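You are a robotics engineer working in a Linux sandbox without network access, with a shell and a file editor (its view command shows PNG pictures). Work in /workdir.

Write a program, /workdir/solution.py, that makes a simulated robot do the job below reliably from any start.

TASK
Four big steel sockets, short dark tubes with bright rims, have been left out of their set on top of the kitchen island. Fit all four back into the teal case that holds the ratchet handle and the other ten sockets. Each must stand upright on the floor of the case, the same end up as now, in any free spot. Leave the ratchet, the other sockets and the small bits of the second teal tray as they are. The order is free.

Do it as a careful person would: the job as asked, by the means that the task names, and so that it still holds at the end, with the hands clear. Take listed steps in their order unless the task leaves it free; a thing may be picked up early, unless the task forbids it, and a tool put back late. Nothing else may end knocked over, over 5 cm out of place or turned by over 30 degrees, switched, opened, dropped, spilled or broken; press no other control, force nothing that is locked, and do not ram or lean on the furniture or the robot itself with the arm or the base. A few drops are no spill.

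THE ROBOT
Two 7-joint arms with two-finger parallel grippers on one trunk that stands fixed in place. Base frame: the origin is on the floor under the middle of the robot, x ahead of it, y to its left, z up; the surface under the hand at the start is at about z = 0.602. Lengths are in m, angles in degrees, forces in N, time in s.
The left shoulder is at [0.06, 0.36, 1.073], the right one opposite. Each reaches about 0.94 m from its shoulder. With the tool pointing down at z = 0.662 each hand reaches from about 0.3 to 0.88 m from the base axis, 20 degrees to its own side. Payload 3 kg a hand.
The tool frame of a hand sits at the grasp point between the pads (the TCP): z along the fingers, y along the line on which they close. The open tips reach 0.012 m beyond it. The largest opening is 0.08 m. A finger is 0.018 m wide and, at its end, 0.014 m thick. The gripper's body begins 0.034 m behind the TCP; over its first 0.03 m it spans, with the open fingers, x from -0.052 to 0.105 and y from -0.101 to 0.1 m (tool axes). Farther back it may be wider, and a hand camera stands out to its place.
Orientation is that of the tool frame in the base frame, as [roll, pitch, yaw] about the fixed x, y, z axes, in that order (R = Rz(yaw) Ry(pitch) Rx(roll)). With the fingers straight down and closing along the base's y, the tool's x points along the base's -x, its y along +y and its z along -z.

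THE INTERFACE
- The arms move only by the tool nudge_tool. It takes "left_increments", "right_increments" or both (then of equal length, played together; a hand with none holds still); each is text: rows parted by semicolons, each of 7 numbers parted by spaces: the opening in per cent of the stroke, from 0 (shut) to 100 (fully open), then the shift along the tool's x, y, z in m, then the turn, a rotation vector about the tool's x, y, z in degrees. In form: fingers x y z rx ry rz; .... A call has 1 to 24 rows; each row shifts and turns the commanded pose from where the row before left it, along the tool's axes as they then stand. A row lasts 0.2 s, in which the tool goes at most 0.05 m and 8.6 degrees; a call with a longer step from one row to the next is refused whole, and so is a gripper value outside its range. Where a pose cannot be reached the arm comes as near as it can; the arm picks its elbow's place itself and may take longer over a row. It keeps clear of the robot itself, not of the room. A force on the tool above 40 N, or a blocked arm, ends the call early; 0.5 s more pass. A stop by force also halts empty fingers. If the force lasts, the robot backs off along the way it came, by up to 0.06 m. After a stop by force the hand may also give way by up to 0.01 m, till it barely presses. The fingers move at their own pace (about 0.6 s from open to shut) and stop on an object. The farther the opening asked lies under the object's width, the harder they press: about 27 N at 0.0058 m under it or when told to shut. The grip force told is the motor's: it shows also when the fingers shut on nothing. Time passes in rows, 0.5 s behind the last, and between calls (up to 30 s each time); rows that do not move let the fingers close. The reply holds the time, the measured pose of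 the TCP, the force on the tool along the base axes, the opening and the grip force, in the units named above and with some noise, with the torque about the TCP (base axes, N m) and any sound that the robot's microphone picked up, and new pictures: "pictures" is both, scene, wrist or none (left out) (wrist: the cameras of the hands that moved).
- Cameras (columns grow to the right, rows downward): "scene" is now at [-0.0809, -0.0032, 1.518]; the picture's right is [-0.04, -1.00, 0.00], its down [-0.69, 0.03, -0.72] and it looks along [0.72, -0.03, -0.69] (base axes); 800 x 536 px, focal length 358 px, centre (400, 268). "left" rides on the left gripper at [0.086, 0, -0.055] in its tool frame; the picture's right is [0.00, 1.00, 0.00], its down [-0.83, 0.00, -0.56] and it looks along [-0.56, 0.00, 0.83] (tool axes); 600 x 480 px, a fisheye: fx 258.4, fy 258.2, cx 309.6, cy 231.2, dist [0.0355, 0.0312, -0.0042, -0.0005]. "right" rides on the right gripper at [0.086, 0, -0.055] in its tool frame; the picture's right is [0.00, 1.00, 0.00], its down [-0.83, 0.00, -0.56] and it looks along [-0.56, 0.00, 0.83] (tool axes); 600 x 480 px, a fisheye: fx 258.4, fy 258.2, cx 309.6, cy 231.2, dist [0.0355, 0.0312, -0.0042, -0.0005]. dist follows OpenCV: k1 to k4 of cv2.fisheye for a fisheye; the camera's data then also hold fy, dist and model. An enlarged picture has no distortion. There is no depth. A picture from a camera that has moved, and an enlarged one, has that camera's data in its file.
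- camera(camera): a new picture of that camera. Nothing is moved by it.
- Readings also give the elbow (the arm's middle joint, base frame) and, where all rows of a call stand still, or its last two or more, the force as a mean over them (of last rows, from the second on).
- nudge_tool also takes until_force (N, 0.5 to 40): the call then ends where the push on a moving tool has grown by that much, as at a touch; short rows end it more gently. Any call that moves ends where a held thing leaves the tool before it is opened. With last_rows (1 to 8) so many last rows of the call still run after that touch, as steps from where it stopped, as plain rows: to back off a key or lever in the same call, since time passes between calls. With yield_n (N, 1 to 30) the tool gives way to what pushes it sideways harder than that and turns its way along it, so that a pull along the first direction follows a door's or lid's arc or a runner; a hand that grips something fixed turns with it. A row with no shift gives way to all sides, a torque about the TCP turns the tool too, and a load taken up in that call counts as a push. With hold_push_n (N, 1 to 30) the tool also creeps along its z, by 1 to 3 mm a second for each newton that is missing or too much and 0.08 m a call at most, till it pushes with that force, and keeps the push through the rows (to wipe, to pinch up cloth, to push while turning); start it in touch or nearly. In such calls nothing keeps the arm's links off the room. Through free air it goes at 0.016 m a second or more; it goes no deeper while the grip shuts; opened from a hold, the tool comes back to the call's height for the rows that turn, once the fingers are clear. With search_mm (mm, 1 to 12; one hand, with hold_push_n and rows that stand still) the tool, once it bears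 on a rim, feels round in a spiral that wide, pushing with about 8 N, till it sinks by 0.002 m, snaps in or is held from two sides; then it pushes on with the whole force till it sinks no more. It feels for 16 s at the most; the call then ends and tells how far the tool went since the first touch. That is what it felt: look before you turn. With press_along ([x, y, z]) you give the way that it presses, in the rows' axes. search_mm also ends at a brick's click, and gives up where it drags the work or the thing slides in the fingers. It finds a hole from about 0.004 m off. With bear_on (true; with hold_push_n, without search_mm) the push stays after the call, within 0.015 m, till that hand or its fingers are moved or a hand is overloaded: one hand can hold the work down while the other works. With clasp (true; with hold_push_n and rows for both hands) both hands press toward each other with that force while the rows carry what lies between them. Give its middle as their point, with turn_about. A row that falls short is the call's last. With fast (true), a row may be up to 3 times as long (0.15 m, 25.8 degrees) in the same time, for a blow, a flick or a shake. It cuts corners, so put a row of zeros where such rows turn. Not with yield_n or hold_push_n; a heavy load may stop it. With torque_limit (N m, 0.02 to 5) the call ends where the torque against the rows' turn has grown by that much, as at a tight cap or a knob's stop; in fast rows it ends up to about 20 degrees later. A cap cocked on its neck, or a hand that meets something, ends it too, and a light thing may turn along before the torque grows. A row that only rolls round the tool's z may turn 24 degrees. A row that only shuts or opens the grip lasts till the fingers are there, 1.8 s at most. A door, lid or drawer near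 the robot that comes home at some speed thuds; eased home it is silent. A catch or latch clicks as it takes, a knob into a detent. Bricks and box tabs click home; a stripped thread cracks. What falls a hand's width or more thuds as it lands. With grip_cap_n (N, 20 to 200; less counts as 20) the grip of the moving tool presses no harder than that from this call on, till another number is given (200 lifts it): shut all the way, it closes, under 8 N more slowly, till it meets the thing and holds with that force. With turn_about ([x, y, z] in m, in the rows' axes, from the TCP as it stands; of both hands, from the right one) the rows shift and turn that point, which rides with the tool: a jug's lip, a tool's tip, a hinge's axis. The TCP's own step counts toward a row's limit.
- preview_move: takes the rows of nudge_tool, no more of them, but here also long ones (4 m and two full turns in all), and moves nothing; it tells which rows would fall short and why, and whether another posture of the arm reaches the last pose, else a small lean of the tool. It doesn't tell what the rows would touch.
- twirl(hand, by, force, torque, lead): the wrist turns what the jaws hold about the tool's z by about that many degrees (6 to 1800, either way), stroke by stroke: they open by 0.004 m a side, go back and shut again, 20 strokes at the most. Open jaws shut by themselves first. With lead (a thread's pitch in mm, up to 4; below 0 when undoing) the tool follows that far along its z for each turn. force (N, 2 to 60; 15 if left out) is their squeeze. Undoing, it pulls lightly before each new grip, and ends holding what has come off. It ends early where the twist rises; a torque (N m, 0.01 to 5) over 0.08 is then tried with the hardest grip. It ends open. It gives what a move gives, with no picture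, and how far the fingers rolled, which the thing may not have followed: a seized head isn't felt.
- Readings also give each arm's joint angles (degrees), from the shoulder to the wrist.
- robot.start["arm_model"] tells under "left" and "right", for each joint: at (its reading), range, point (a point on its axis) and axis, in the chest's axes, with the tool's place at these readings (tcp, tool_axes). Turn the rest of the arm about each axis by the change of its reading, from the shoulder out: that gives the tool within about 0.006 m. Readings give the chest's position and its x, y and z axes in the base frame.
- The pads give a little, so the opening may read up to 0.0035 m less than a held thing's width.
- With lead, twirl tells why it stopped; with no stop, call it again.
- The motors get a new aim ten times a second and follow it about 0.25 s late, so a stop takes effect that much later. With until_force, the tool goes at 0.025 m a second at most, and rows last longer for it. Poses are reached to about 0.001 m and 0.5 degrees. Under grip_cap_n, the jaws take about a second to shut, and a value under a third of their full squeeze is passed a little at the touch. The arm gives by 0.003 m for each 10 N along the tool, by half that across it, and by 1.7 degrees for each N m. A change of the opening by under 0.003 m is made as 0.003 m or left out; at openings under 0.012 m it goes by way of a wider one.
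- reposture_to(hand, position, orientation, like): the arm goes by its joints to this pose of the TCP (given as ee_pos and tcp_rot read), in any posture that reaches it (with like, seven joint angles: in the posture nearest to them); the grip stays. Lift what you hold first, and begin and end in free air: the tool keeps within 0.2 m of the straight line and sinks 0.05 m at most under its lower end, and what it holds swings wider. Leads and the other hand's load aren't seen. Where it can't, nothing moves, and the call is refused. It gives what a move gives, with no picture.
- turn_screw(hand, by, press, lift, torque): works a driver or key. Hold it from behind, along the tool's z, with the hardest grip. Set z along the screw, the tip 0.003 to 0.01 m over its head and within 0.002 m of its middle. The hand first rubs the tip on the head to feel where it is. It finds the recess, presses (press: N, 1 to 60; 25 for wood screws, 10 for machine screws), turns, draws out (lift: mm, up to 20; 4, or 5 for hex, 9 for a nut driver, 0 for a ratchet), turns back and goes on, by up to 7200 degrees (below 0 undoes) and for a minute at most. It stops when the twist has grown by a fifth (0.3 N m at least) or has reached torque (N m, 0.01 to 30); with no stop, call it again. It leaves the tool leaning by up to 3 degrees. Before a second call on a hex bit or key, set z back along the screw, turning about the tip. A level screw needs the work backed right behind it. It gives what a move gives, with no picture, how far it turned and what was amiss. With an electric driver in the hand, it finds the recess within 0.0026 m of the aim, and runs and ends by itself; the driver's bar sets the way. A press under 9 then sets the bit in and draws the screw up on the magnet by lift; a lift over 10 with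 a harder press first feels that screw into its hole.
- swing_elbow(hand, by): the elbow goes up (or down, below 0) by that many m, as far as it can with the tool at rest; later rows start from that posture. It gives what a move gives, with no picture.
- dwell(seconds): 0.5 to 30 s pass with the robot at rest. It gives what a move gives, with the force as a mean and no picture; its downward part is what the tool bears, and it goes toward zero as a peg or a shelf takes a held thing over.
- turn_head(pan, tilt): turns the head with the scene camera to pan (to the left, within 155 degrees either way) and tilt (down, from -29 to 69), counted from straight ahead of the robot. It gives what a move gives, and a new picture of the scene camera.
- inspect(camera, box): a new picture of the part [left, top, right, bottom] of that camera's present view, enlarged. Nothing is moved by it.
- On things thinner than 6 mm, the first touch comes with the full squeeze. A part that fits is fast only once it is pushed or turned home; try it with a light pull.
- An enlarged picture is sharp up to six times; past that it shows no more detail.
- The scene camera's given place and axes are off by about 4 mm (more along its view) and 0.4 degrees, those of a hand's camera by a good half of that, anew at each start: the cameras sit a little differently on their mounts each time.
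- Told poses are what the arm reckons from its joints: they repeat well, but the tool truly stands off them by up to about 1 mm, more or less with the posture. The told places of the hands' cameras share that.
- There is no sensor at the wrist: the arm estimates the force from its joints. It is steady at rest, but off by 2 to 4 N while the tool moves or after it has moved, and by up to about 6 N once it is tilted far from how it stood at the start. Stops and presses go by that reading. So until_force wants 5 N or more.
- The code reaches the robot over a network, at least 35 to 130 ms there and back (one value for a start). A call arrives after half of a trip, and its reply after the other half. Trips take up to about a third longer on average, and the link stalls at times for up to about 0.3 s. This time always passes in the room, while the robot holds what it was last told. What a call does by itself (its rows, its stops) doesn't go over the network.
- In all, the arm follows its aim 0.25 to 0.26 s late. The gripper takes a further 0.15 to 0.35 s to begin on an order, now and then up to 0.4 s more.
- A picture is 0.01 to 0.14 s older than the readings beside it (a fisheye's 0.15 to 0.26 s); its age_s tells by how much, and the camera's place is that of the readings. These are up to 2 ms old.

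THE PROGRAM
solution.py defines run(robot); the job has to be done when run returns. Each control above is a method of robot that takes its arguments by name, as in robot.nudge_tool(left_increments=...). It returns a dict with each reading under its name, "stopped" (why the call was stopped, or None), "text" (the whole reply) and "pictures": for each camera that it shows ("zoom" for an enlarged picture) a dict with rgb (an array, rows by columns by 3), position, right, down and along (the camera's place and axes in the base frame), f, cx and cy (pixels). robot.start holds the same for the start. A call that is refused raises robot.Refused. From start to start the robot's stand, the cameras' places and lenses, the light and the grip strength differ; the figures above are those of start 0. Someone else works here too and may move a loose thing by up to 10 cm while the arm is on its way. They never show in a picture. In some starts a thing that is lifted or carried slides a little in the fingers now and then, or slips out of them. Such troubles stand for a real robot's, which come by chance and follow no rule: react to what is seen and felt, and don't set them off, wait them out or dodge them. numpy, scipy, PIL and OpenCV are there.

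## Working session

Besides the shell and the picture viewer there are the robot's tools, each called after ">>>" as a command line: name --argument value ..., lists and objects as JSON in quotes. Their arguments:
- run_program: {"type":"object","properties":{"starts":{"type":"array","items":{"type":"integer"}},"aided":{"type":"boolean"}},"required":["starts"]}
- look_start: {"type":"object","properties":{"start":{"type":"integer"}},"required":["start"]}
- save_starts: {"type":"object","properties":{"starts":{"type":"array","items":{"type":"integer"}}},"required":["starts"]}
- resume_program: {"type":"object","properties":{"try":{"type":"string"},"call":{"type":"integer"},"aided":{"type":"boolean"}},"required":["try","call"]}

Start 0 reads:
time_s: 0.0
left_ee_pos: [0.5415, 0.332, 1.1761]
left_tcp_rot: [-180.0, 0.0, -179.9]
left_contact_force: [0.0, 0.0, 0.0]
left_torque: [0.0, 0.0, 0.0]
left_width: 0.08
left_gripper_force: 0.0
left_joint angles: [-0.6, -14.3, 3.5, 118.7, 0.9, 75.5, 2.7]
left_elbow: [0.0619, 0.3552, 1.4]
right_ee_pos: [0.644, -0.1081, 1.135]
right_tcp_rot: [-180.0, 0.1, -179.9]
right_contact_force: [0.0, 0.0, 0.0]
right_torque: [0.0, 0.0, 0.0]
right_width: 0.08
right_gripper_force: 0.0
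right_joint angles: [19.4, 13.8, 4.4, 91.1, -1.2, 75.1, 24.0]
right_elbow: [0.2039, -0.3019, 1.3599]
chest position: [0.0001, -0.0, 1.0728]
chest axes: [[1.0, 0.0004, 0.0], [-0.0004, 1.0, 0.0], [0.0, 0.0, 1.0]]
head pan, tilt: [-2.2, 43.8]
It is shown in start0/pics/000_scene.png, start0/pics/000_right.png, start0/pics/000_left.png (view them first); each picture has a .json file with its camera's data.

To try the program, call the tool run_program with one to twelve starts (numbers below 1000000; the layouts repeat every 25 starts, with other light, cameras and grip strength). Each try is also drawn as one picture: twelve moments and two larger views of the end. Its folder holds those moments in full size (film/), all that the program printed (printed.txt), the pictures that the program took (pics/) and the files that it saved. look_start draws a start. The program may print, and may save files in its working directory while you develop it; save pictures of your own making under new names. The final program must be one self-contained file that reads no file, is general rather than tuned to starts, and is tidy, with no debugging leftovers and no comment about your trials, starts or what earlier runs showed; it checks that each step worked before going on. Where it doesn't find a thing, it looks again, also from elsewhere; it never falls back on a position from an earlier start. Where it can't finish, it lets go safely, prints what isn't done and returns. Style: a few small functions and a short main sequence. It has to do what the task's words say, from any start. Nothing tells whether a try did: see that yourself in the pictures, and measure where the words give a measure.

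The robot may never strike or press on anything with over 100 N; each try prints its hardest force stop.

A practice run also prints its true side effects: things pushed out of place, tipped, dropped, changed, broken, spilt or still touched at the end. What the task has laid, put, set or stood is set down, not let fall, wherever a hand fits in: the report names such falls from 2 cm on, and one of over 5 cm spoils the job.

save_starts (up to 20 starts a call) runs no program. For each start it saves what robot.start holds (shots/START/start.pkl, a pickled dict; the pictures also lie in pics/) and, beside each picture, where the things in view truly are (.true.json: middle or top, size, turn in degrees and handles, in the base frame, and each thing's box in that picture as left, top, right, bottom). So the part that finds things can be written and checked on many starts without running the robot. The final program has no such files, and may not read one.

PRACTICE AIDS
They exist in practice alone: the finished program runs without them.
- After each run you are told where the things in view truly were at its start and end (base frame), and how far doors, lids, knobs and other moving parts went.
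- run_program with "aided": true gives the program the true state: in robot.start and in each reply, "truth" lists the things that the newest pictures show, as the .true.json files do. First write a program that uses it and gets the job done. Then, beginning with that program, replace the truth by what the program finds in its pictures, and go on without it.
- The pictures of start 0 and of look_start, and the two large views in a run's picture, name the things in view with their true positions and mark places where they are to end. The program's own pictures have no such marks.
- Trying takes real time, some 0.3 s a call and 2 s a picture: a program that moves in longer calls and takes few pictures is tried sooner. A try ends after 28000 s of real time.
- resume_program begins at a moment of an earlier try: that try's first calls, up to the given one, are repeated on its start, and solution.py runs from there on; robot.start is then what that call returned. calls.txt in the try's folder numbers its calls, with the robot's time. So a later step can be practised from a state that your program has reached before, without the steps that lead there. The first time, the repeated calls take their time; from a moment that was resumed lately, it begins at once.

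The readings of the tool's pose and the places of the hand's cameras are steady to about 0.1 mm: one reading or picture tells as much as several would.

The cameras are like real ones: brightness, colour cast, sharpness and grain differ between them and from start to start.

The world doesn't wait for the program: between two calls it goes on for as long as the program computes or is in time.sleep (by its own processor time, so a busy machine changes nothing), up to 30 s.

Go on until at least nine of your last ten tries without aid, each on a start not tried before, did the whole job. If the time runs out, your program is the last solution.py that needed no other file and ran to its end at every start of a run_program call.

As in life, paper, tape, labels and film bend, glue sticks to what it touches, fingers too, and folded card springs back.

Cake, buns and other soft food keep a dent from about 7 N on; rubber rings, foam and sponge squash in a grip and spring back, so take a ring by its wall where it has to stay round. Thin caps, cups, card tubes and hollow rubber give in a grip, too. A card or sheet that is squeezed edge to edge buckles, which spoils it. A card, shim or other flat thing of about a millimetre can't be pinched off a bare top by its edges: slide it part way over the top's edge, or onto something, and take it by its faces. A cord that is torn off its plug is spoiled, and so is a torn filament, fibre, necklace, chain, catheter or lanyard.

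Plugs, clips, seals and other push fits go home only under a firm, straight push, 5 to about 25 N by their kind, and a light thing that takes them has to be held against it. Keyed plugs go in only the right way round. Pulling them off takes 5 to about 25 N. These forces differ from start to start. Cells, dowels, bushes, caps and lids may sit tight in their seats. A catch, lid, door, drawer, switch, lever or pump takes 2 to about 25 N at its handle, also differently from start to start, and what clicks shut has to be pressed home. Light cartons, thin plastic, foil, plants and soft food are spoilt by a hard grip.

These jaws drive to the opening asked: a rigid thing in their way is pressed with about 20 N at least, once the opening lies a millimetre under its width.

```bash
cd /workdir; ls -laR . | head -50; cat start0/pics/*.json; nproc; python3 -V; python3 -c "import cv2, scipy, numpy; print(cv2.__version__, scipy.__version__, numpy.__version__)"
```

```text
.:
total 16
drwxr-xr-x  4 agent agent 4096 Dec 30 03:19 .
drwxr-xr-x 22 root  root  4096 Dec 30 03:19 ..
drwxr-xr-x  2 agent agent 4096 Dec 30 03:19 pics
drwxr-xr-x  3 agent agent 4096 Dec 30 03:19 start0

./pics:
total 8
drwxr-xr-x 2 agent agent 4096 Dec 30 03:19 .
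drwxr-xr-x 4 agent agent 4096 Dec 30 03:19 ..

./start0:
total 12
drwxr-xr-x 3 agent agent 4096 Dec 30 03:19 .
drwxr-xr-x 4 agent agent 4096 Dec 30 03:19 ..
drwxr-xr-x 2 agent agent 4096 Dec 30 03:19 pics

./start0/pics:
total 1444
drwxr-xr-x 2 agent agent   4096 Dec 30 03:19 .
drwxr-xr-x 3 agent agent   4096 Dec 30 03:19 ..
-rw-r--r-- 1 agent agent    272 Jan  1  1970 000_left.json
-rw-r--r-- 1 agent agent 375205 Jan  1  1970 000_left.png
-rw-r--r-- 1 agent agent    271 Jan  1  1970 000_right.json
-rw-r--r-- 1 agent agent 394793 Jan  1  1970 000_right.png
-rw-r--r-- 1 agent agent    200 Jan  1  1970 000_scene.json
-rw-r--r-- 1 agent agent 682490 Jan  1  1970 000_scene.png
{"position": [0.4562, 0.3319, 1.2309], "right": [-0.0026, 1.0, 0.0005], "down": [0.8267, 0.0019, 0.5627], "along": [0.5627, 0.0018, -0.8267], "f": 258.4, "cx": 309.6, "cy": 231.2, "fy": 258.2, "dist": [0.0355, 0.0312, -0.0042, -0.0005], "model": "fisheye", "age_s": 0.159}{"position": [0.5586, -0.1081, 1.1896], "right": [-0.0034, 1.0, -0.0002], "down": [0.826, 0.0028, 0.5636], "along": [0.5636, 0.0017, -0.826], "f": 258.4, "cx": 309.6, "cy": 231.2, "fy": 258.2, "dist": [0.0355, 0.0312, -0.0042, -0.0005], "model": "fisheye", "age_s": 0.21}{"position": [-0.0809, -0.0032, 1.518], "right": [-0.0379, -0.9993, 0.0], "down": [-0.6911, 0.0262, -0.7223], "along": [0.7218, -0.0274, -0.6916], "f": 357.9, "cx": 400.0, "cy": 268.0, "age_s": 0.098}2
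Python 3.13.15
4.12.0 1.16.1 2.3.5
```

View /workdir/start0/pics/000_scene.png

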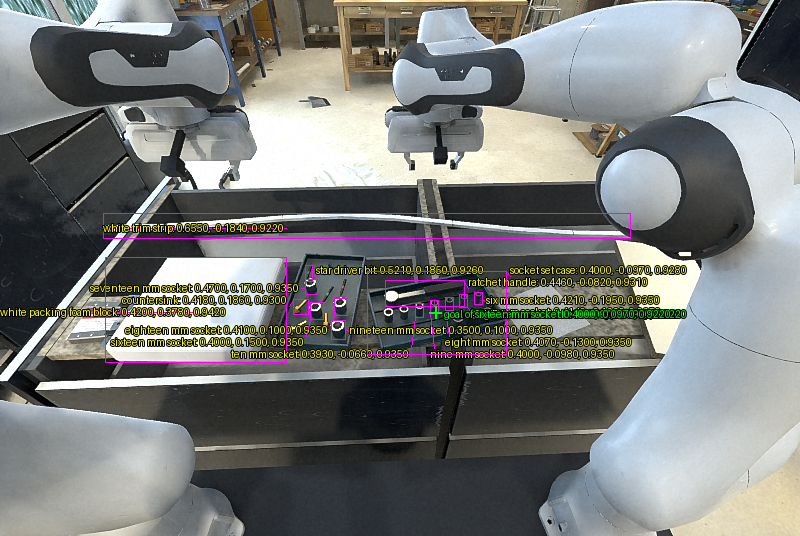

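View /workdir/start0/pics/000_right.png

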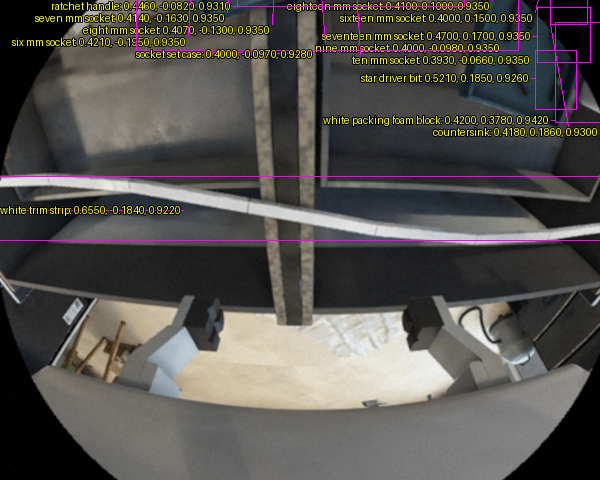

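View /workdir/start0/pics/000_left.png

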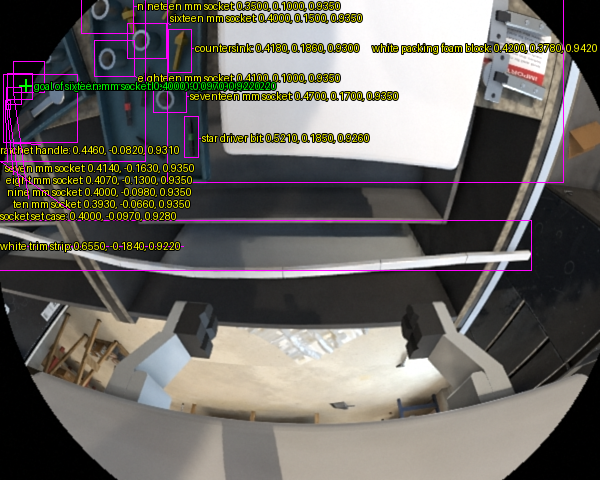

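>>> save_starts --starts '[0,1,2,3,4,5,6,7,8,9,10,11,12,13,14,15,16,17,18,19]'

```text
shots/0: start.pkl, pics/000_scene.true.json, pics/000_right.true.json, pics/000_left.true.json
shots/1: start.pkl, pics/000_scene.true.json, pics/000_right.true.json, pics/000_left.true.json
shots/2: start.pkl, pics/000_scene.true.json, pics/000_right.true.json, pics/000_left.true.json
shots/3: start.pkl, pics/000_scene.true.json, pics/000_right.true.json, pics/000_left.true.json
shots/4: start.pkl, pics/000_scene.true.json, pics/000_right.true.json, pics/000_left.true.json
shots/5: start.pkl, pics/000_scene.true.json, pics/000_right.true.json, pics/000_left.true.json
shots/6: start.pkl, pics/000_scene.true.json, pics/000_right.true.json, pics/000_left.true.json
shots/7: start.pkl, pics/000_scene.true.json, pics/000_right.true.json, pics/000_left.true.json
shots/8: start.pkl, pics/000_scene.true.json, pics/000_right.true.json, pics/000_left.true.json
shots/9: start.pkl, pics/000_scene.true.json, pics/000_right.true.json, pics/000_left.true.json
shots/10: start.pkl, pics/000_scene.true.json, pics/000_right.true.json, pics/000_left.true.json
shots/11: start.pkl, pics/000_scene.true.json, pics/000_right.true.json, pics/000_left.true.json
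shots/12: start.pkl, pics/000_scene.true.json, pics/000_right.true.json, pics/000_left.true.json
shots/13: start.pkl, pics/000_scene.true.json, pics/000_right.true.json, pics/000_left.true.json
shots/14: start.pkl, pics/000_scene.true.json, pics/000_right.true.json, pics/000_left.true.json
shots/15: start.pkl, pics/000_scene.true.json, pics/000_right.true.json, pics/000_left.true.json
shots/16: start.pkl, pics/000_scene.true.json, pics/000_right.true.json, pics/000_left.true.json
shots/17: start.pkl, pics/000_scene.true.json, pics/000_right.true.json, pics/000_left.true.json
shots/18: start.pkl, pics/000_scene.true.json, pics/000_right.true.json, pics/000_left.true.json
shots/19: start.pkl, pics/000_scene.true.json, pics/000_right.true.json, pics/000_left.true.json
```

>>> save_starts --starts '[20,21,22,23,24]'

```text
shots/20: start.pkl, pics/000_scene.true.json, pics/000_right.true.json, pics/000_left.true.json
shots/21: start.pkl, pics/000_scene.true.json, pics/000_right.true.json, pics/000_left.true.json
shots/22: start.pkl, pics/000_scene.true.json, pics/000_right.true.json, pics/000_left.true.json
shots/23: start.pkl, pics/000_scene.true.json, pics/000_right.true.json, pics/000_left.true.json
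shots/24: start.pkl, pics/000_scene.true.json, pics/000_right.true.json, pics/000_left.true.json
```

```bash
cd /workdir; ls shots/0 shots/0/pics; cat shots/0/pics/000_scene.true.json; echo; python3 -c "
import pickle
d=pickle.load(open('shots/0/start.pkl','rb'))
for k,v in d.items():
    if k!='pictures': print(k, repr(v)[:2500])
for k,v in d['pictures'].items(): print(k,{a:(b if a!='rgb' else b.shape) for a,b in v.items()})
"
```

```text
shots/0:
pics
start.pkl

shots/0/pics:
000_left.json
000_left.png
000_left.true.json
000_right.json
000_right.png
000_right.true.json
000_scene.json
000_scene.png
000_scene.true.json
{"time_s": 0.0, "things": [{"name": "nineteen mm socket", "centre": [0.35, 0.1, 0.935], "size": [0.026, 0.026, 0.026], "yaw": 90.0, "tilt": 0, "foot_top_z": [0.922, 0.948], "box": [331, 320, 345, 339]}, {"name": "inside of the socket set case", "top": [0.4, -0.097, 0.922], "size": [0.24, 0.132], "yaw": 102.0}, {"name": "eighteen mm socket", "centre": [0.41, 0.1, 0.935], "size": [0.025, 0.025, 0.026], "yaw": 90.0, "tilt": 0, "foot_top_z": [0.922, 0.948], "box": [334, 298, 347, 315]}, {"name": "seventeen mm socket", "centre": [0.47, 0.17, 0.935], "size": [0.024, 0.024, 0.026], "yaw": 90.0, "tilt": 0, "foot_top_z": [0.922, 0.948], "box": [305, 279, 317, 294]}, {"name": "sixteen mm socket", "centre": [0.4, 0.15, 0.935], "size": [0.023, 0.023, 0.026], "yaw": 90.0, "tilt": 0, "foot_top_z": [0.922, 0.948], "box": [310, 302, 323, 319]}, {"name": "white trim strip", "centre": [0.655, -0.184, 0.922], "size": [1.889, 0.212, 0.01], "yaw": 90.0, "tilt": 0, "foot_top_z": [0.917, 0.927], "box": [103, 213, 630, 238]}, {"name": "white packing foam block", "centre": [0.42, 0.378, 0.942], "corners": [[0.292, 0.253, 0.939], [0.534, 0.24, 0.945], [0.548, 0.503, 0.945], [0.305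, 0.516, 0.945]], "top_z": 0.967, "box": [105, 257, 286, 362]}, {"name": "ratchet handle", "centre": [0.446, -0.082, 0.931], "size": [0.18, 0.03, 0.018], "yaw": 102.0, "tilt": 0, "foot_top_z": [0.922, 0.94], "box": [385, 280, 464, 306]}, {"name": "star driver bit", "centre": [0.521, 0.185, 0.926], "size": [0.05, 0.007, 0.007], "yaw": 174.0, "tilt": 0, "foot_top_z": [0.922, 0.929], "box": [305, 265, 312, 281]}, {"name": "seven mm socket", "centre": [0.414, -0.163, 0.935], "size": [0.014, 0.014, 0.026], "yaw": 102.0, "tilt": 0, "foot_top_z": [0.922, 0.948], "box": [459, 294, 467, 307]}, {"name": "eight mm socket", "centre": [0.407, -0.13, 0.935], "size": [0.015, 0.015, 0.026], "yaw": 102.0, "tilt": 0, "foot_top_z": [0.922, 0.948], "box": [445, 297, 453, 310]}, {"name": "six mm socket", "centre": [0.421, -0.195, 0.935], "size": [0.013, 0.013, 0.026], "yaw": 102.0, "tilt": 0, "foot_top_z": [0.922, 0.948], "box": [474, 292, 482, 304]}, {"name": "countersink", "centre": [0.418, 0.186, 0.93], "size": [0.046, 0.017, 0.017], "yaw": 156.0, "tilt": 0, "foot_top_z": [0.922, 0.939], "box": [293, 299, 308, 314]}, {"name": "nine mm socket", "centre": [0.4, -0.098, 0.935], "size": [0.016, 0.016, 0.026], "yaw": 102.0, "tilt": 0, "foot_top_z": [0.922, 0.948], "box": [430, 300, 438, 313]}, {"name": "ten mm socket", "centre": [0.393, -0.066, 0.935], "size": [0.017, 0.017, 0.026], "yaw": 102.0, "tilt": 0, "foot_top_z": [0.922, 0.948], "box": [415, 303, 423, 317]}, {"name": "socket set case", "centre": [0.4, -0.097, 0.928], "size": [0.26, 0.15, 0.022], "yaw": 102.0, "tilt": 0, "foot_top_z": [0.917, 0.939], "box": [367, 271, 506, 354]}]}
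stopped None
text 'time_s: 0.0\nleft_ee_pos: [0.5415, 0.332, 1.1761]\nleft_tcp_rot: [-180.0, 0.0, -179.9]\nleft_contact_force: [0.0, 0.0, 0.0]\nleft_torque: [0.0, 0.0, 0.0]\nleft_width: 0.08\nleft_gripper_force: 0.0\nleft_joint angles: [-0.6, -14.3, 3.5, 118.7, 0.9, 75.5, 2.7]\nleft_elbow: [0.0619, 0.3552, 1.4]\nright_ee_pos: [0.644, -0.1081, 1.135]\nright_tcp_rot: [-180.0, 0.1, -179.9]\nright_contact_force: [0.0, 0.0, 0.0]\nright_torque: [0.0, 0.0, 0.0]\nright_width: 0.08\nright_gripper_force: 0.0\nright_joint angles: [19.4, 13.8, 4.4, 91.1, -1.2, 75.1, 24.0]\nright_elbow: [0.2039, -0.3019, 1.3599]\nchest position: [0.0001, -0.0, 1.0728]\nchest axes: [[1.0, 0.0004, 0.0], [-0.0004, 1.0, 0.0], [0.0, 0.0, 1.0]]\nhead pan, tilt: [-2.2, 43.8]'
time_s 0.0
left_ee_pos [0.5415, 0.332, 1.1761]
left_tcp_rot [-180.0, 0.0, -179.9]
left_contact_force [0.0, 0.0, 0.0]
left_torque [0.0, 0.0, 0.0]
left_width 0.08
left_gripper_force 0.0
left_joint angles [-0.6, -14.3, 3.5, 118.7, 0.9, 75.5, 2.7]
left_elbow [0.0619, 0.3552, 1.4]
right_ee_pos [0.644, -0.1081, 1.135]
right_tcp_rot [-180.0, 0.1, -179.9]
right_contact_force [0.0, 0.0, 0.0]
right_torque [0.0, 0.0, 0.0]
right_width 0.08
right_gripper_force 0.0
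right_joint angles [19.4, 13.8, 4.4, 91.1, -1.2, 75.1, 24.0]
right_elbow [0.2039, -0.3019, 1.3599]
chest position [0.0001, -0.0, 1.0728]
chest axes [[1.0, 0.0004, 0.0], [-0.0004, 1.0, 0.0], [0.0, 0.0, 1.0]]
head pan, tilt [-2.2, 43.8]
arm_model {'left': {'at': [-0.59, -14.26, 3.54, 118.74, 0.92, 75.51, 2.65], 'range': [[-164.0, 164.0], [-99.0, 99.0], [-164.0, 164.0], [6.0, 174.0], [-164.0, 164.0], [-33.0, 179.0], [-209.0, 119.0]], 'point': [[0.06, 0.36, 0.0], [0.06, 0.36, 0.0], [-0.0178, 0.3592, 0.3063], [0.062, 0.3549, 0.3265], [0.454, 0.3357, 0.3103], [0.454, 0.3357, 0.3103], [0.5418, 0.3317, 0.2032]], 'axis': [[0.0, 0.0, -1.0], [-0.0102, 0.9999, 0.0], [0.2464, 0.0025, -0.9692], [0.0496, 0.9987, 0.0152], [-0.9671, 0.0442, 0.2504], [0.0456, 0.999, -0.0003], [0.0003, 0.0003, 1.0]], 'slides': [False, False, False, False, False, False, False], 'tcp': [0.5418, 0.3316, 0.1032], 'tool_axes': [[-1.0, -0.0007, 0.0003], [-0.0007, 1.0, -0.0003], [-0.0003, -0.0003, -1.0]]}, 'right': {'at': [19.42, 13.77, 4.44, 91.09, -1.16, 75.14, 23.96], 'range': [[-164.0, 164.0], [-99.0, 99.0], [-164.0, 164.0], [6.0, 174.0], [-164.0, 164.0], [-33.0, 179.0], [-209.0, 119.0]], 'point': [[0.06, -0.36, 0.0], [0.06, -0.36, 0.0], [0.1309, -0.335, 0.3069], [0.2042, -0.3024, 0.2873], [0.5631, -0.1441, 0.2688], [0.5631, -0.1441, 0.2688], [0.6436, -0.1084, 0.1619]], 'axis': [[0.0, 0.0, 1.0], [-0.3326, 0.9431, 0.0], [0.2245, 0.0792, 0.9713], [-0.4025, 0.9152, 0.0184], [0.883, 0.3935, -0.2558], [-0.4073, 0.9133, -0.0011], [0.0011, -0.0007, -1.0]], 'slides': [False, False, False, False, False, False, False], 'tcp': [0.6437, -0.1084, 0.0619], 'tool_axes': [[-1.0, -0.0014, -0.0011], [-0.0014, 1.0, -0.0007], [0.0011, -0.0007, -1.0]]}}
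scene {'position': array([-0.0809, -0.0032,  1.518 ]), 'right': array([-0.0379, -0.9993,  0.    ]), 'down': array([-0.6911,  0.0262, -0.7223]), 'along': array([ 0.7218, -0.0274, -0.6916]), 'f': 357.9, 'cx': 400.0, 'cy': 268.0, 'age_s': 0.098, 'rgb': (536, 800, 3)}
right {'position': array([ 0.5586, -0.1081,  1.1896]), 'right': array([-3.4e-03,  1.0e+00, -2.0e-04]), 'down': array([0.826 , 0.0028, 0.5636]), 'along': array([ 0.5636,  0.0017, -0.826 ]), 'f': 258.4, 'cx': 309.6, 'cy': 231.2, 'fy': 258.2, 'dist': array([ 0.0355,  0.0312, -0.0042, -0.0005]), 'model': 'fisheye', 'age_s': 0.21, 'rgb': (480, 600, 3)}
left {'position': array([0.4562, 0.3319, 1.2309]), 'right': array([-2.6e-03,  1.0e+00,  5.0e-04]), 'down': array([0.8267, 0.0019, 0.5627]), 'along': array([ 0.5627,  0.0018, -0.8267]), 'f': 258.4, 'cx': 309.6, 'cy': 231.2, 'fy': 258.2, 'dist': array([ 0.0355,  0.0312, -0.0042, -0.0005]), 'model': 'fisheye', 'age_s': 0.159, 'rgb': (480, 600, 3)}
```

View /workdir/shots/0/pics/000_scene.png

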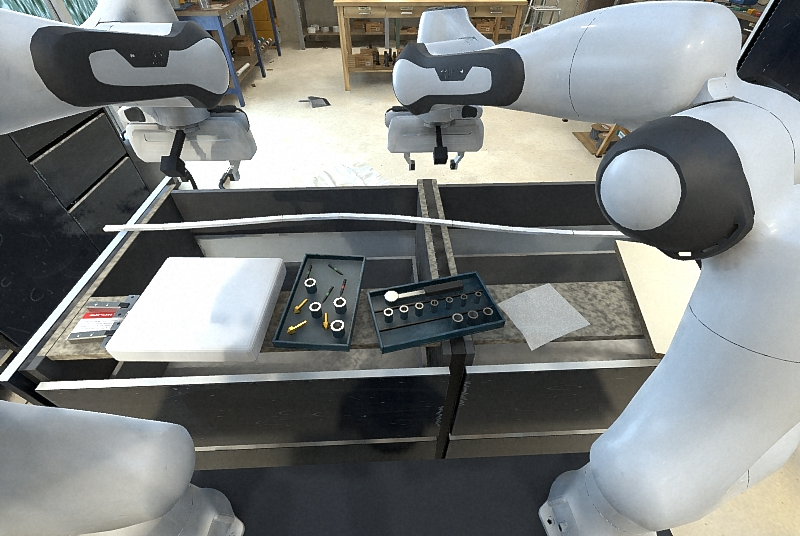

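```bash
cd /workdir; cat > mont.py <<'E'
import cv2, numpy as np, json, pickle
ims=[]
for s in range(25):
    d=pickle.load(open(f'shots/{s}/start.pkl','rb'))
    im=cv2.cvtColor(d['pictures']['scene']['rgb'],cv2.COLOR_RGB2BGR)
    im=im.copy()
    cv2.putText(im,str(s),(10,40),0,1.4,(0,0,255),3)
    ims.append(im)
    print(s,d['left_ee_pos'],d['right_ee_pos'],d['head pan, tilt'],d['pictures']['scene']['position'],d['pictures']['scene']['f'], d['chest position'])
    t=json.load(open(f'shots/{s}/pics/000_scene.true.json'))
    for th in t['things']:
        if any(k in th['name'] for k in('teen mm','case','ratchet')): print('    ',th['name'],th.get('centre',th.get('top')),th['size'],th['yaw'])
for k in range(0,25,6):
    g=ims[k:k+6]
    while len(g)<6:g.append(g[0]*0)
    cv2.imwrite(f'm{k}.png',np.vstack([np.hstack(g[i:i+2]) for i in (0,2,4)]))
E
python3 mont.py
```

```text
0 [0.5415, 0.332, 1.1761] [0.644, -0.1081, 1.135] [-2.2, 43.8] [-0.0809 -0.0032  1.518 ] 357.9 [0.0001, -0.0, 1.0728]
     nineteen mm socket [0.35, 0.1, 0.935] [0.026, 0.026, 0.026] 90.0
     inside of the socket set case [0.4, -0.097, 0.922] [0.24, 0.132] 102.0
     eighteen mm socket [0.41, 0.1, 0.935] [0.025, 0.025, 0.026] 90.0
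     seventeen mm socket [0.47, 0.17, 0.935] [0.024, 0.024, 0.026] 90.0
     sixteen mm socket [0.4, 0.15, 0.935] [0.023, 0.023, 0.026] 90.0
     ratchet handle [0.446, -0.082, 0.931] [0.18, 0.03, 0.018] 102.0
     socket set case [0.4, -0.097, 0.928] [0.26, 0.15, 0.022] 102.0
1 [0.4653, 0.4302, 1.2246] [0.5527, -0.0029, 1.2342] [14.9, 50.8] [-0.0895  0.0197  1.5081] 377.1 [-0.0001, 0.0001, 1.0729]
     nineteen mm socket [0.3, 0.15, 0.935] [0.026, 0.026, 0.026] 90.0
     inside of the socket set case [0.35, -0.047, 0.922] [0.24, 0.132] 102.0
     eighteen mm socket [0.36, 0.15, 0.935] [0.025, 0.025, 0.026] 90.0
     seventeen mm socket [0.42, 0.22, 0.935] [0.024, 0.024, 0.026] 90.0
     sixteen mm socket [0.35, 0.2, 0.935] [0.023, 0.023, 0.026] 90.0
     ratchet handle [0.396, -0.032, 0.931] [0.18, 0.03, 0.018] 102.0
2 [0.5323, 0.3284, 1.1387] [0.5617, -0.0545, 1.2101] [-20.7, 42.5] [-0.0852 -0.0298  1.5199] 304.2 [0.0, 0.0001, 1.073]
     nineteen mm socket [0.3, 0.1, 0.935] [0.026, 0.026, 0.026] 90.0
     inside of the socket set case [0.35, -0.097, 0.922] [0.24, 0.132] 102.0
     eighteen mm socket [0.36, 0.1, 0.935] [0.025, 0.025, 0.026] 90.0
     seventeen mm socket [0.42, 0.17, 0.935] [0.024, 0.024, 0.026] 90.0
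     sixteen mm socket [0.35, 0.15, 0.935] [0.023, 0.023, 0.026] 90.0
     ratchet handle [0.396, -0.082, 0.931] [0.18, 0.03, 0.018] 102.0
3 [0.439, 0.3131, 1.1528] [0.5395, -0.0756, 1.157] [2.6, 40.7] [-0.0786  0.0039  1.5224] 323.8 [0.0, -0.0, 1.0731]
     nineteen mm socket [0.35, 0.1, 0.935] [0.026, 0.026, 0.026] 90.0
     inside of the socket set case [0.4, -0.097, 0.922] [0.24, 0.132] 102.0
     eighteen mm socket [0.41, 0.1, 0.935] [0.025, 0.025, 0.026] 90.0
     seventeen mm socket [0.47, 0.17, 0.935] [0.024, 0.024, 0.026] 90.0
     sixteen mm socket [0.4, 0.15, 0.935] [0.023, 0.023, 0.026] 90.0
     ratchet handle [0.446, -0.082, 0.931] [0.18, 0.03, 0.018] 102.0
     socket set case [0.4, -0.097, 0.928] [0.26, 0.15, 0.022] 102.0
4 [0.5136, 0.4352, 1.1439] [0.5794, -0.0293, 1.2294] [-1.3, 52.8] [-0.089  -0.0017  1.5054] 401.1 [-0.0001, 0.0001, 1.073]
     nineteen mm socket [0.3, 0.15, 0.935] [0.026, 0.026, 0.026] 90.0
     inside of the socket set case [0.35, -0.047, 0.922] [0.24, 0.132] 102.0
     eighteen mm socket [0.36, 0.15, 0.935] [0.025, 0.025, 0.026] 90.0
     seventeen mm socket [0.42, 0.22, 0.935] [0.024, 0.024, 0.026] 90.0
     sixteen mm socket [0.35, 0.2, 0.935] [0.023, 0.023, 0.026] 90.0
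     ratchet handle [0.396, -0.032, 0.931] [0.18, 0.03, 0.018] 102.0
5 [0.5634, 0.3958, 1.2095] [0.5536, -0.0825, 1.1989] [-1.0, 48.9] [-8.5200e-02 -1.4000e-03  1.5107e+00] 327.2 [0.0001, -0.0, 1.0729]
     nineteen mm socket [0.3, 0.1, 0.935] [0.026, 0.026, 0.026] 90.0
     inside of the socket set case [0.35, -0.097, 0.922] [0.24, 0.132] 102.0
     eighteen mm socket [0.36, 0.1, 0.935] [0.025, 0.025, 0.026] 90.0
     seventeen mm socket [0.42, 0.17, 0.935] [0.024, 0.024, 0.026] 90.0
     sixteen mm socket [0.35, 0.15, 0.935] [0.023, 0.023, 0.026] 90.0
     ratchet handle [0.396, -0.082, 0.931] [0.18, 0.03, 0.018] 102.0
     socket set case [0.35, -0.097, 0.928] [0.26, 0.15, 0.022] 102.0
6 [0.4481, 0.3336, 1.1886] [0.5856, -0.0908, 1.1646] [-5.8, 58.9] [-0.0958 -0.0069  1.4977] 372.6 [0.0, 0.0002, 1.073]
     nineteen mm socket [0.35, 0.1, 0.935] [0.026, 0.026, 0.026] 90.0
     inside of the socket set case [0.4, -0.097, 0.922] [0.24, 0.132] 102.0
     eighteen mm socket [0.41, 0.1, 0.935] [0.025, 0.025, 0.026] 90.0
     seventeen mm socket [0.47, 0.17, 0.935] [0.024, 0.024, 0.026] 90.0
     sixteen mm socket [0.4, 0.15, 0.935] [0.023, 0.023, 0.026] 90.0
     ratchet handle [0.446, -0.082, 0.931] [0.18, 0.03, 0.018] 102.0
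     socket set case [0.4, -0.097, 0.928] [0.26, 0.15, 0.022] 102.0
7 [0.4653, 0.4035, 1.181] [0.5469, -0.0404, 1.1824] [-16.1, 49.9] [-0.0891 -0.0216  1.5093] 333.9 [-0.0, -0.0001, 1.0728]
     nineteen mm socket [0.3, 0.15, 0.935] [0.026, 0.026, 0.026] 90.0
     inside of the socket set case [0.35, -0.047, 0.922] [0.24, 0.132] 102.0
     eighteen mm socket [0.36, 0.15, 0.935] [0.025, 0.025, 0.026] 90.0
     seventeen mm socket [0.42, 0.22, 0.935] [0.024, 0.024, 0.026] 90.0
     sixteen mm socket [0.35, 0.2, 0.935] [0.023, 0.023, 0.026] 90.0
     ratchet handle [0.396, -0.032, 0.931] [0.18, 0.03, 0.018] 102.0
     socket set case [0.35, -0.047, 0.928] [0.26, 0.15, 0.022] 102.0
8 [0.5303, 0.3712, 1.2246] [0.4838, -0.0353, 1.1704] [-5.5, 49.7] [-0.0863 -0.0075  1.5095] 359.6 [-0.0002, 0.0, 1.0731]
     nineteen mm socket [0.3, 0.1, 0.935] [0.026, 0.026, 0.026] 90.0
     inside of the socket set case [0.35, -0.097, 0.922] [0.24, 0.132] 102.0
     eighteen mm socket [0.36, 0.1, 0.935] [0.025, 0.025, 0.026] 90.0
     seventeen mm socket [0.42, 0.17, 0.935] [0.024, 0.024, 0.026] 90.0
     sixteen mm socket [0.35, 0.15, 0.935] [0.023, 0.023, 0.026] 90.0
     ratchet handle [0.396, -0.082, 0.931] [0.18, 0.03, 0.018] 102.0
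     socket set case [0.35, -0.097, 0.928] [0.26, 0.15, 0.022] 102.0
9 [0.5002, 0.2816, 1.1537] [0.66, -0.1897, 1.1518] [3.6, 58.2] [-0.0949  0.0043  1.4986] 389.3 [-0.0, 0.0002, 1.0731]
     nineteen mm socket [0.35, 0.1, 0.935] [0.026, 0.026, 0.026] 90.0
     inside of the socket set case [0.4, -0.097, 0.922] [0.24, 0.132] 102.0
     eighteen mm socket [0.41, 0.1, 0.935] [0.025, 0.025, 0.026] 90.0
     seventeen mm socket [0.47, 0.17, 0.935] [0.024, 0.024, 0.026] 90.0
     sixteen mm socket [0.4, 0.15, 0.935] [0.023, 0.023, 0.026] 90.0
     ratchet handle [0.446, -0.082, 0.931] [0.18, 0.03, 0.018] 102.0
10 [0.4476, 0.4328, 1.1339] [0.4812, -0.0601, 1.2302] [-12.4, 45.9] [-0.0845 -0.0175  1.5148] 339.5 [0.0002, -0.0002, 1.0729]
     nineteen mm socket [0.3, 0.15, 0.935] [0.026, 0.026, 0.026] 90.0
     inside of the socket set case [0.35, -0.047, 0.922] [0.24, 0.132] 102.0
     eighteen mm socket [0.36, 0.15, 0.935] [0.025, 0.025, 0.026] 90.0
     seventeen mm socket [0.42, 0.22, 0.935] [0.024, 0.024, 0.026] 90.0
     sixteen mm socket [0.35, 0.2, 0.935] [0.023, 0.023, 0.026] 90.0
     ratchet handle [0.396, -0.032, 0.931] [0.18, 0.03, 0.018] 102.0
11 [0.5213, 0.2105, 1.1987] [0.4757, -0.2023, 1.1904] [-8.2, 43.3] [-0.0814 -0.012   1.5186] 376.7 [0.0, 0.0001, 1.073]
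     nineteen mm socket [0.45, 0.05, 0.935] [0.026, 0.026, 0.026] 90.0
     inside of the socket set case [0.5, -0.147, 0.922] [0.24, 0.132] 102.0
     eighteen mm socket [0.51, 0.05, 0.935] [0.025, 0.025, 0.026] 90.0
     seventeen mm socket [0.57, 0.12, 0.935] [0.024, 0.024, 0.026] 90.0
     sixteen mm socket [0.5, 0.1, 0.935] [0.023, 0.023, 0.026] 90.0
     fifteen mm socket [0.459, -0.191, 0.935] [0.022, 0.022, 0.026] 102.0
     fourteen mm socket [0.466, -0.223, 0.935] [0.021, 0.021, 0.026] 102.0
     thirteen mm socket [0.473, -0.255, 0.935] [0.02, 0.02, 0.026] 102.0
     socket set case [0.5, -0.147, 0.928] [0.26, 0.15, 0.022] 102.0
     ratchet handle [0.546, -0.132, 0.931] [0.18, 0.03, 0.018] 102.0
12 [0.4751, 0.29, 1.2277] [0.6258, -0.0783, 1.1977] [-13.9, 59.0] [-0.0976 -0.0165  1.4977] 341.4 [-0.0001, -0.0001, 1.0729]
     nineteen mm socket [0.35, 0.1, 0.935] [0.026, 0.026, 0.026] 90.0
     inside of the socket set case [0.4, -0.097, 0.922] [0.24, 0.132] 102.0
     eighteen mm socket [0.41, 0.1, 0.935] [0.025, 0.025, 0.026] 90.0
     seventeen mm socket [0.47, 0.17, 0.935] [0.024, 0.024, 0.026] 90.0
     sixteen mm socket [0.4, 0.15, 0.935] [0.023, 0.023, 0.026] 90.0
     ratchet handle [0.446, -0.082, 0.931] [0.18, 0.03, 0.018] 102.0
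13 [0.475, 0.4281, 1.1334] [0.5664, -0.077, 1.1799] [8.6, 61.0] [-0.0986  0.0099  1.4953] 385.1 [-0.0001, 0.0001, 1.073]
     nineteen mm socket [0.3, 0.15, 0.935] [0.026, 0.026, 0.026] 90.0
     inside of the socket set case [0.35, -0.047, 0.922] [0.24, 0.132] 102.0
     eighteen mm socket [0.36, 0.15, 0.935] [0.025, 0.025, 0.026] 90.0
     seventeen mm socket [0.42, 0.22, 0.935] [0.024, 0.024, 0.026] 90.0
     sixteen mm socket [0.35, 0.2, 0.935] [0.023, 0.023, 0.026] 90.0
     ratchet handle [0.396, -0.032, 0.931] [0.18, 0.03, 0.018] 102.0
14 [0.4689, 0.3911, 1.1653] [0.552, -0.0516, 1.2019] [-16.1, 55.7] [-0.0948 -0.02    1.5017] 362.4 [-0.0, 0.0002, 1.073]
     nineteen mm socket [0.3, 0.1, 0.935] [0.026, 0.026, 0.026] 90.0
     inside of the socket set case [0.35, -0.097, 0.922] [0.24, 0.132] 102.0
     eighteen mm socket [0.36, 0.1, 0.935] [0.025, 0.025, 0.026] 90.0
     seventeen mm socket [0.42, 0.17, 0.935] [0.024, 0.024, 0.026] 90.0
     sixteen mm socket [0.35, 0.15, 0.935] [0.023, 0.023, 0.026] 90.0
     ratchet handle [0.396, -0.082, 0.931] [0.18, 0.03, 0.018] 102.0
15 [0.4792, 0.4158, 1.1422] [0.5439, -0.0369, 1.1481] [-7.0, 58.7] [-0.0957 -0.0083  1.498 ] 393.9 [-0.0001, -0.0, 1.073]
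     nineteen mm socket [0.3, 0.15, 0.935] [0.026, 0.026, 0.026] 90.0
     inside of the socket set case [0.35, -0.047, 0.922] [0.24, 0.132] 102.0
     eighteen mm socket [0.36, 0.15, 0.935] [0.025, 0.025, 0.026] 90.0
     seventeen mm socket [0.42, 0.22, 0.935] [0.024, 0.024, 0.026] 90.0
     sixteen mm socket [0.35, 0.2, 0.935] [0.023, 0.023, 0.026] 90.0
     ratchet handle [0.396, -0.032, 0.931] [0.18, 0.03, 0.018] 102.0
     socket set case [0.35, -0.047, 0.928] [0.26, 0.15, 0.022] 102.0
16 [0.4676, 0.3167, 1.1767] [0.6799, -0.1311, 1.1394] [-2.7, 44.4] [-0.0814 -0.004   1.517 ] 406.5 [-0.0, -0.0, 1.0731]
     nineteen mm socket [0.3, 0.1, 0.935] [0.026, 0.026, 0.026] 90.0
     inside of the socket set case [0.35, -0.097, 0.922] [0.24, 0.132] 102.0
     eighteen mm socket [0.36, 0.1, 0.935] [0.025, 0.025, 0.026] 90.0
     seventeen mm socket [0.42, 0.17, 0.935] [0.024, 0.024, 0.026] 90.0
     sixteen mm socket [0.35, 0.15, 0.935] [0.023, 0.023, 0.026] 90.0
     ratchet handle [0.396, -0.082, 0.931] [0.18, 0.03, 0.018] 102.0
17 [0.4577, 0.3207, 1.2014] [0.548, -0.1424, 1.1841] [-0.6, 49.1] [-8.5300e-02 -8.0000e-04  1.5105e+00] 316.7 [-0.0001, 0.0, 1.073]
     nineteen mm socket [0.3, 0.1, 0.935] [0.026, 0.026, 0.026] 90.0
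     inside of the socket set case [0.35, -0.097, 0.922] [0.24, 0.132] 102.0
     eighteen mm socket [0.36, 0.1, 0.935] [0.025, 0.025, 0.026] 90.0
     seventeen mm socket [0.42, 0.17, 0.935] [0.024, 0.024, 0.026] 90.0
     sixteen mm socket [0.35, 0.15, 0.935] [0.023, 0.023, 0.026] 90.0
     ratchet handle [0.396, -0.082, 0.931] [0.18, 0.03, 0.018] 102.0
     socket set case [0.35, -0.097, 0.928] [0.26, 0.15, 0.022] 102.0
18 [0.5518, 0.3345, 1.1261] [0.5881, -0.1533, 1.1597] [-7.1, 48.9] [-0.0858 -0.0098  1.5107] 355.7 [-0.0001, -0.0, 1.073]
     nineteen mm socket [0.3, 0.1, 0.935] [0.026, 0.026, 0.026] 90.0
     inside of the socket set case [0.35, -0.097, 0.922] [0.24, 0.132] 102.0
     eighteen mm socket [0.36, 0.1, 0.935] [0.025, 0.025, 0.026] 90.0
     seventeen mm socket [0.42, 0.17, 0.935] [0.024, 0.024, 0.026] 90.0
     sixteen mm socket [0.35, 0.15, 0.935] [0.023, 0.023, 0.026] 90.0
     ratchet handle [0.396, -0.082, 0.931] [0.18, 0.03, 0.018] 102.0
19 [0.4272, 0.2842, 1.1311] [0.4818, -0.0573, 1.1902] [5.2, 48.6] [-0.0852  0.0071  1.5111] 311.2 [-0.0, 0.0001, 1.073]
     nineteen mm socket [0.3, 0.1, 0.935] [0.026, 0.026, 0.026] 90.0
     inside of the socket set case [0.35, -0.097, 0.922] [0.24, 0.132] 102.0
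     eighteen mm socket [0.36, 0.1, 0.935] [0.025, 0.025, 0.026] 90.0
     seventeen mm socket [0.42, 0.17, 0.935] [0.024, 0.024, 0.026] 90.0
     sixteen mm socket [0.35, 0.15, 0.935] [0.023, 0.023, 0.026] 90.0
     ratchet handle [0.396, -0.082, 0.931] [0.18, 0.03, 0.018] 102.0
20 [0.5221, 0.329, 1.1864] [0.483, -0.0446, 1.1289] [0.8, 49.7] [-8.6000e-02  1.1000e-03  1.5095e+00] 384.4 [-0.0002, -0.0001, 1.0731]
     nineteen mm socket [0.3, 0.1, 0.935] [0.026, 0.026, 0.026] 90.0
     inside of the socket set case [0.35, -0.097, 0.922] [0.24, 0.132] 102.0
     eighteen mm socket [0.36, 0.1, 0.935] [0.025, 0.025, 0.026] 90.0
     seventeen mm socket [0.42, 0.17, 0.935] [0.024, 0.024, 0.026] 90.0
     sixteen mm socket [0.35, 0.15, 0.935] [0.023, 0.023, 0.026] 90.0
     ratchet handle [0.396, -0.082, 0.931] [0.18, 0.03, 0.018] 102.0
     socket set case [0.35, -0.097, 0.928] [0.26, 0.15, 0.022] 102.0
21 [0.4383, 0.3912, 1.2313] [0.5388, -0.0623, 1.1321] [-11.8, 60.7] [-0.0989 -0.0137  1.4957] 386.6 [-0.0001, -0.0001, 1.0729]
     nineteen mm socket [0.3, 0.1, 0.935] [0.026, 0.026, 0.026] 90.0
     inside of the socket set case [0.35, -0.097, 0.922] [0.24, 0.132] 102.0
     eighteen mm socket [0.36, 0.1, 0.935] [0.025, 0.025, 0.026] 90.0
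     seventeen mm socket [0.42, 0.17, 0.935] [0.024, 0.024, 0.026] 90.0
     sixteen mm socket [0.35, 0.15, 0.935] [0.023, 0.023, 0.026] 90.0
     ratchet handle [0.396, -0.082, 0.931] [0.18, 0.03, 0.018] 102.0
     socket set case [0.35, -0.097, 0.928] [0.26, 0.15, 0.022] 102.0
22 [0.4882, 0.3909, 1.2271] [0.5981, -0.0582, 1.1609] [14.9, 47.3] [-0.0865  0.0206  1.5128] 313.0 [-0.0002, 0.0001, 1.0732]
     nineteen mm socket [0.3, 0.1, 0.935] [0.026, 0.026, 0.026] 90.0
     inside of the socket set case [0.35, -0.097, 0.922] [0.24, 0.132] 102.0
     eighteen mm socket [0.36, 0.1, 0.935] [0.025, 0.025, 0.026] 90.0
     seventeen mm socket [0.42, 0.17, 0.935] [0.024, 0.024, 0.026] 90.0
     sixteen mm socket [0.35, 0.15, 0.935] [0.023, 0.023, 0.026] 90.0
     ratchet handle [0.396, -0.082, 0.931] [0.18, 0.03, 0.018] 102.0
     socket set case [0.35, -0.097, 0.928] [0.26, 0.15, 0.022] 102.0
23 [0.5203, 0.4679, 1.1772] [0.5934, -0.1256, 1.1932] [9.1, 59.9] [-0.0974  0.0106  1.4966] 407.3 [0.0, 0.0, 1.073]
     nineteen mm socket [0.3, 0.1, 0.935] [0.026, 0.026, 0.026] 90.0
     inside of the socket set case [0.35, -0.097, 0.922] [0.24, 0.132] 102.0
     eighteen mm socket [0.36, 0.1, 0.935] [0.025, 0.025, 0.026] 90.0
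     seventeen mm socket [0.42, 0.17, 0.935] [0.024, 0.024, 0.026] 90.0
     sixteen mm socket [0.35, 0.15, 0.935] [0.023, 0.023, 0.026] 90.0
     ratchet handle [0.396, -0.082, 0.931] [0.18, 0.03, 0.018] 102.0
     socket set case [0.35, -0.097, 0.928] [0.26, 0.15, 0.022] 102.0
24 [0.4936, 0.4118, 1.203] [0.3333, -0.0416, 1.1625] [1.0, 51.3] [-8.7500e-02  1.4000e-03  1.5074e+00] 304.0 [-0.0, 0.0001, 1.0731]
     nineteen mm socket [0.3, 0.1, 0.935] [0.026, 0.026, 0.026] 90.0
     inside of the socket set case [0.35, -0.097, 0.922] [0.24, 0.132] 102.0
     eighteen mm socket [0.36, 0.1, 0.935] [0.025, 0.025, 0.026] 90.0
     seventeen mm socket [0.42, 0.17, 0.935] [0.024, 0.024, 0.026] 90.0
     sixteen mm socket [0.35, 0.15, 0.935] [0.023, 0.023, 0.026] 90.0
     ratchet handle [0.396, -0.082, 0.931] [0.18, 0.03, 0.018] 102.0
     socket set case [0.35, -0.097, 0.928] [0.26, 0.15, 0.022] 102.0
     fifteen mm socket [0.309, -0.141, 0.935] [0.022, 0.022, 0.026] 102.0
     fourteen mm socket [0.316, -0.173, 0.935] [0.021, 0.021, 0.026] 102.0
```

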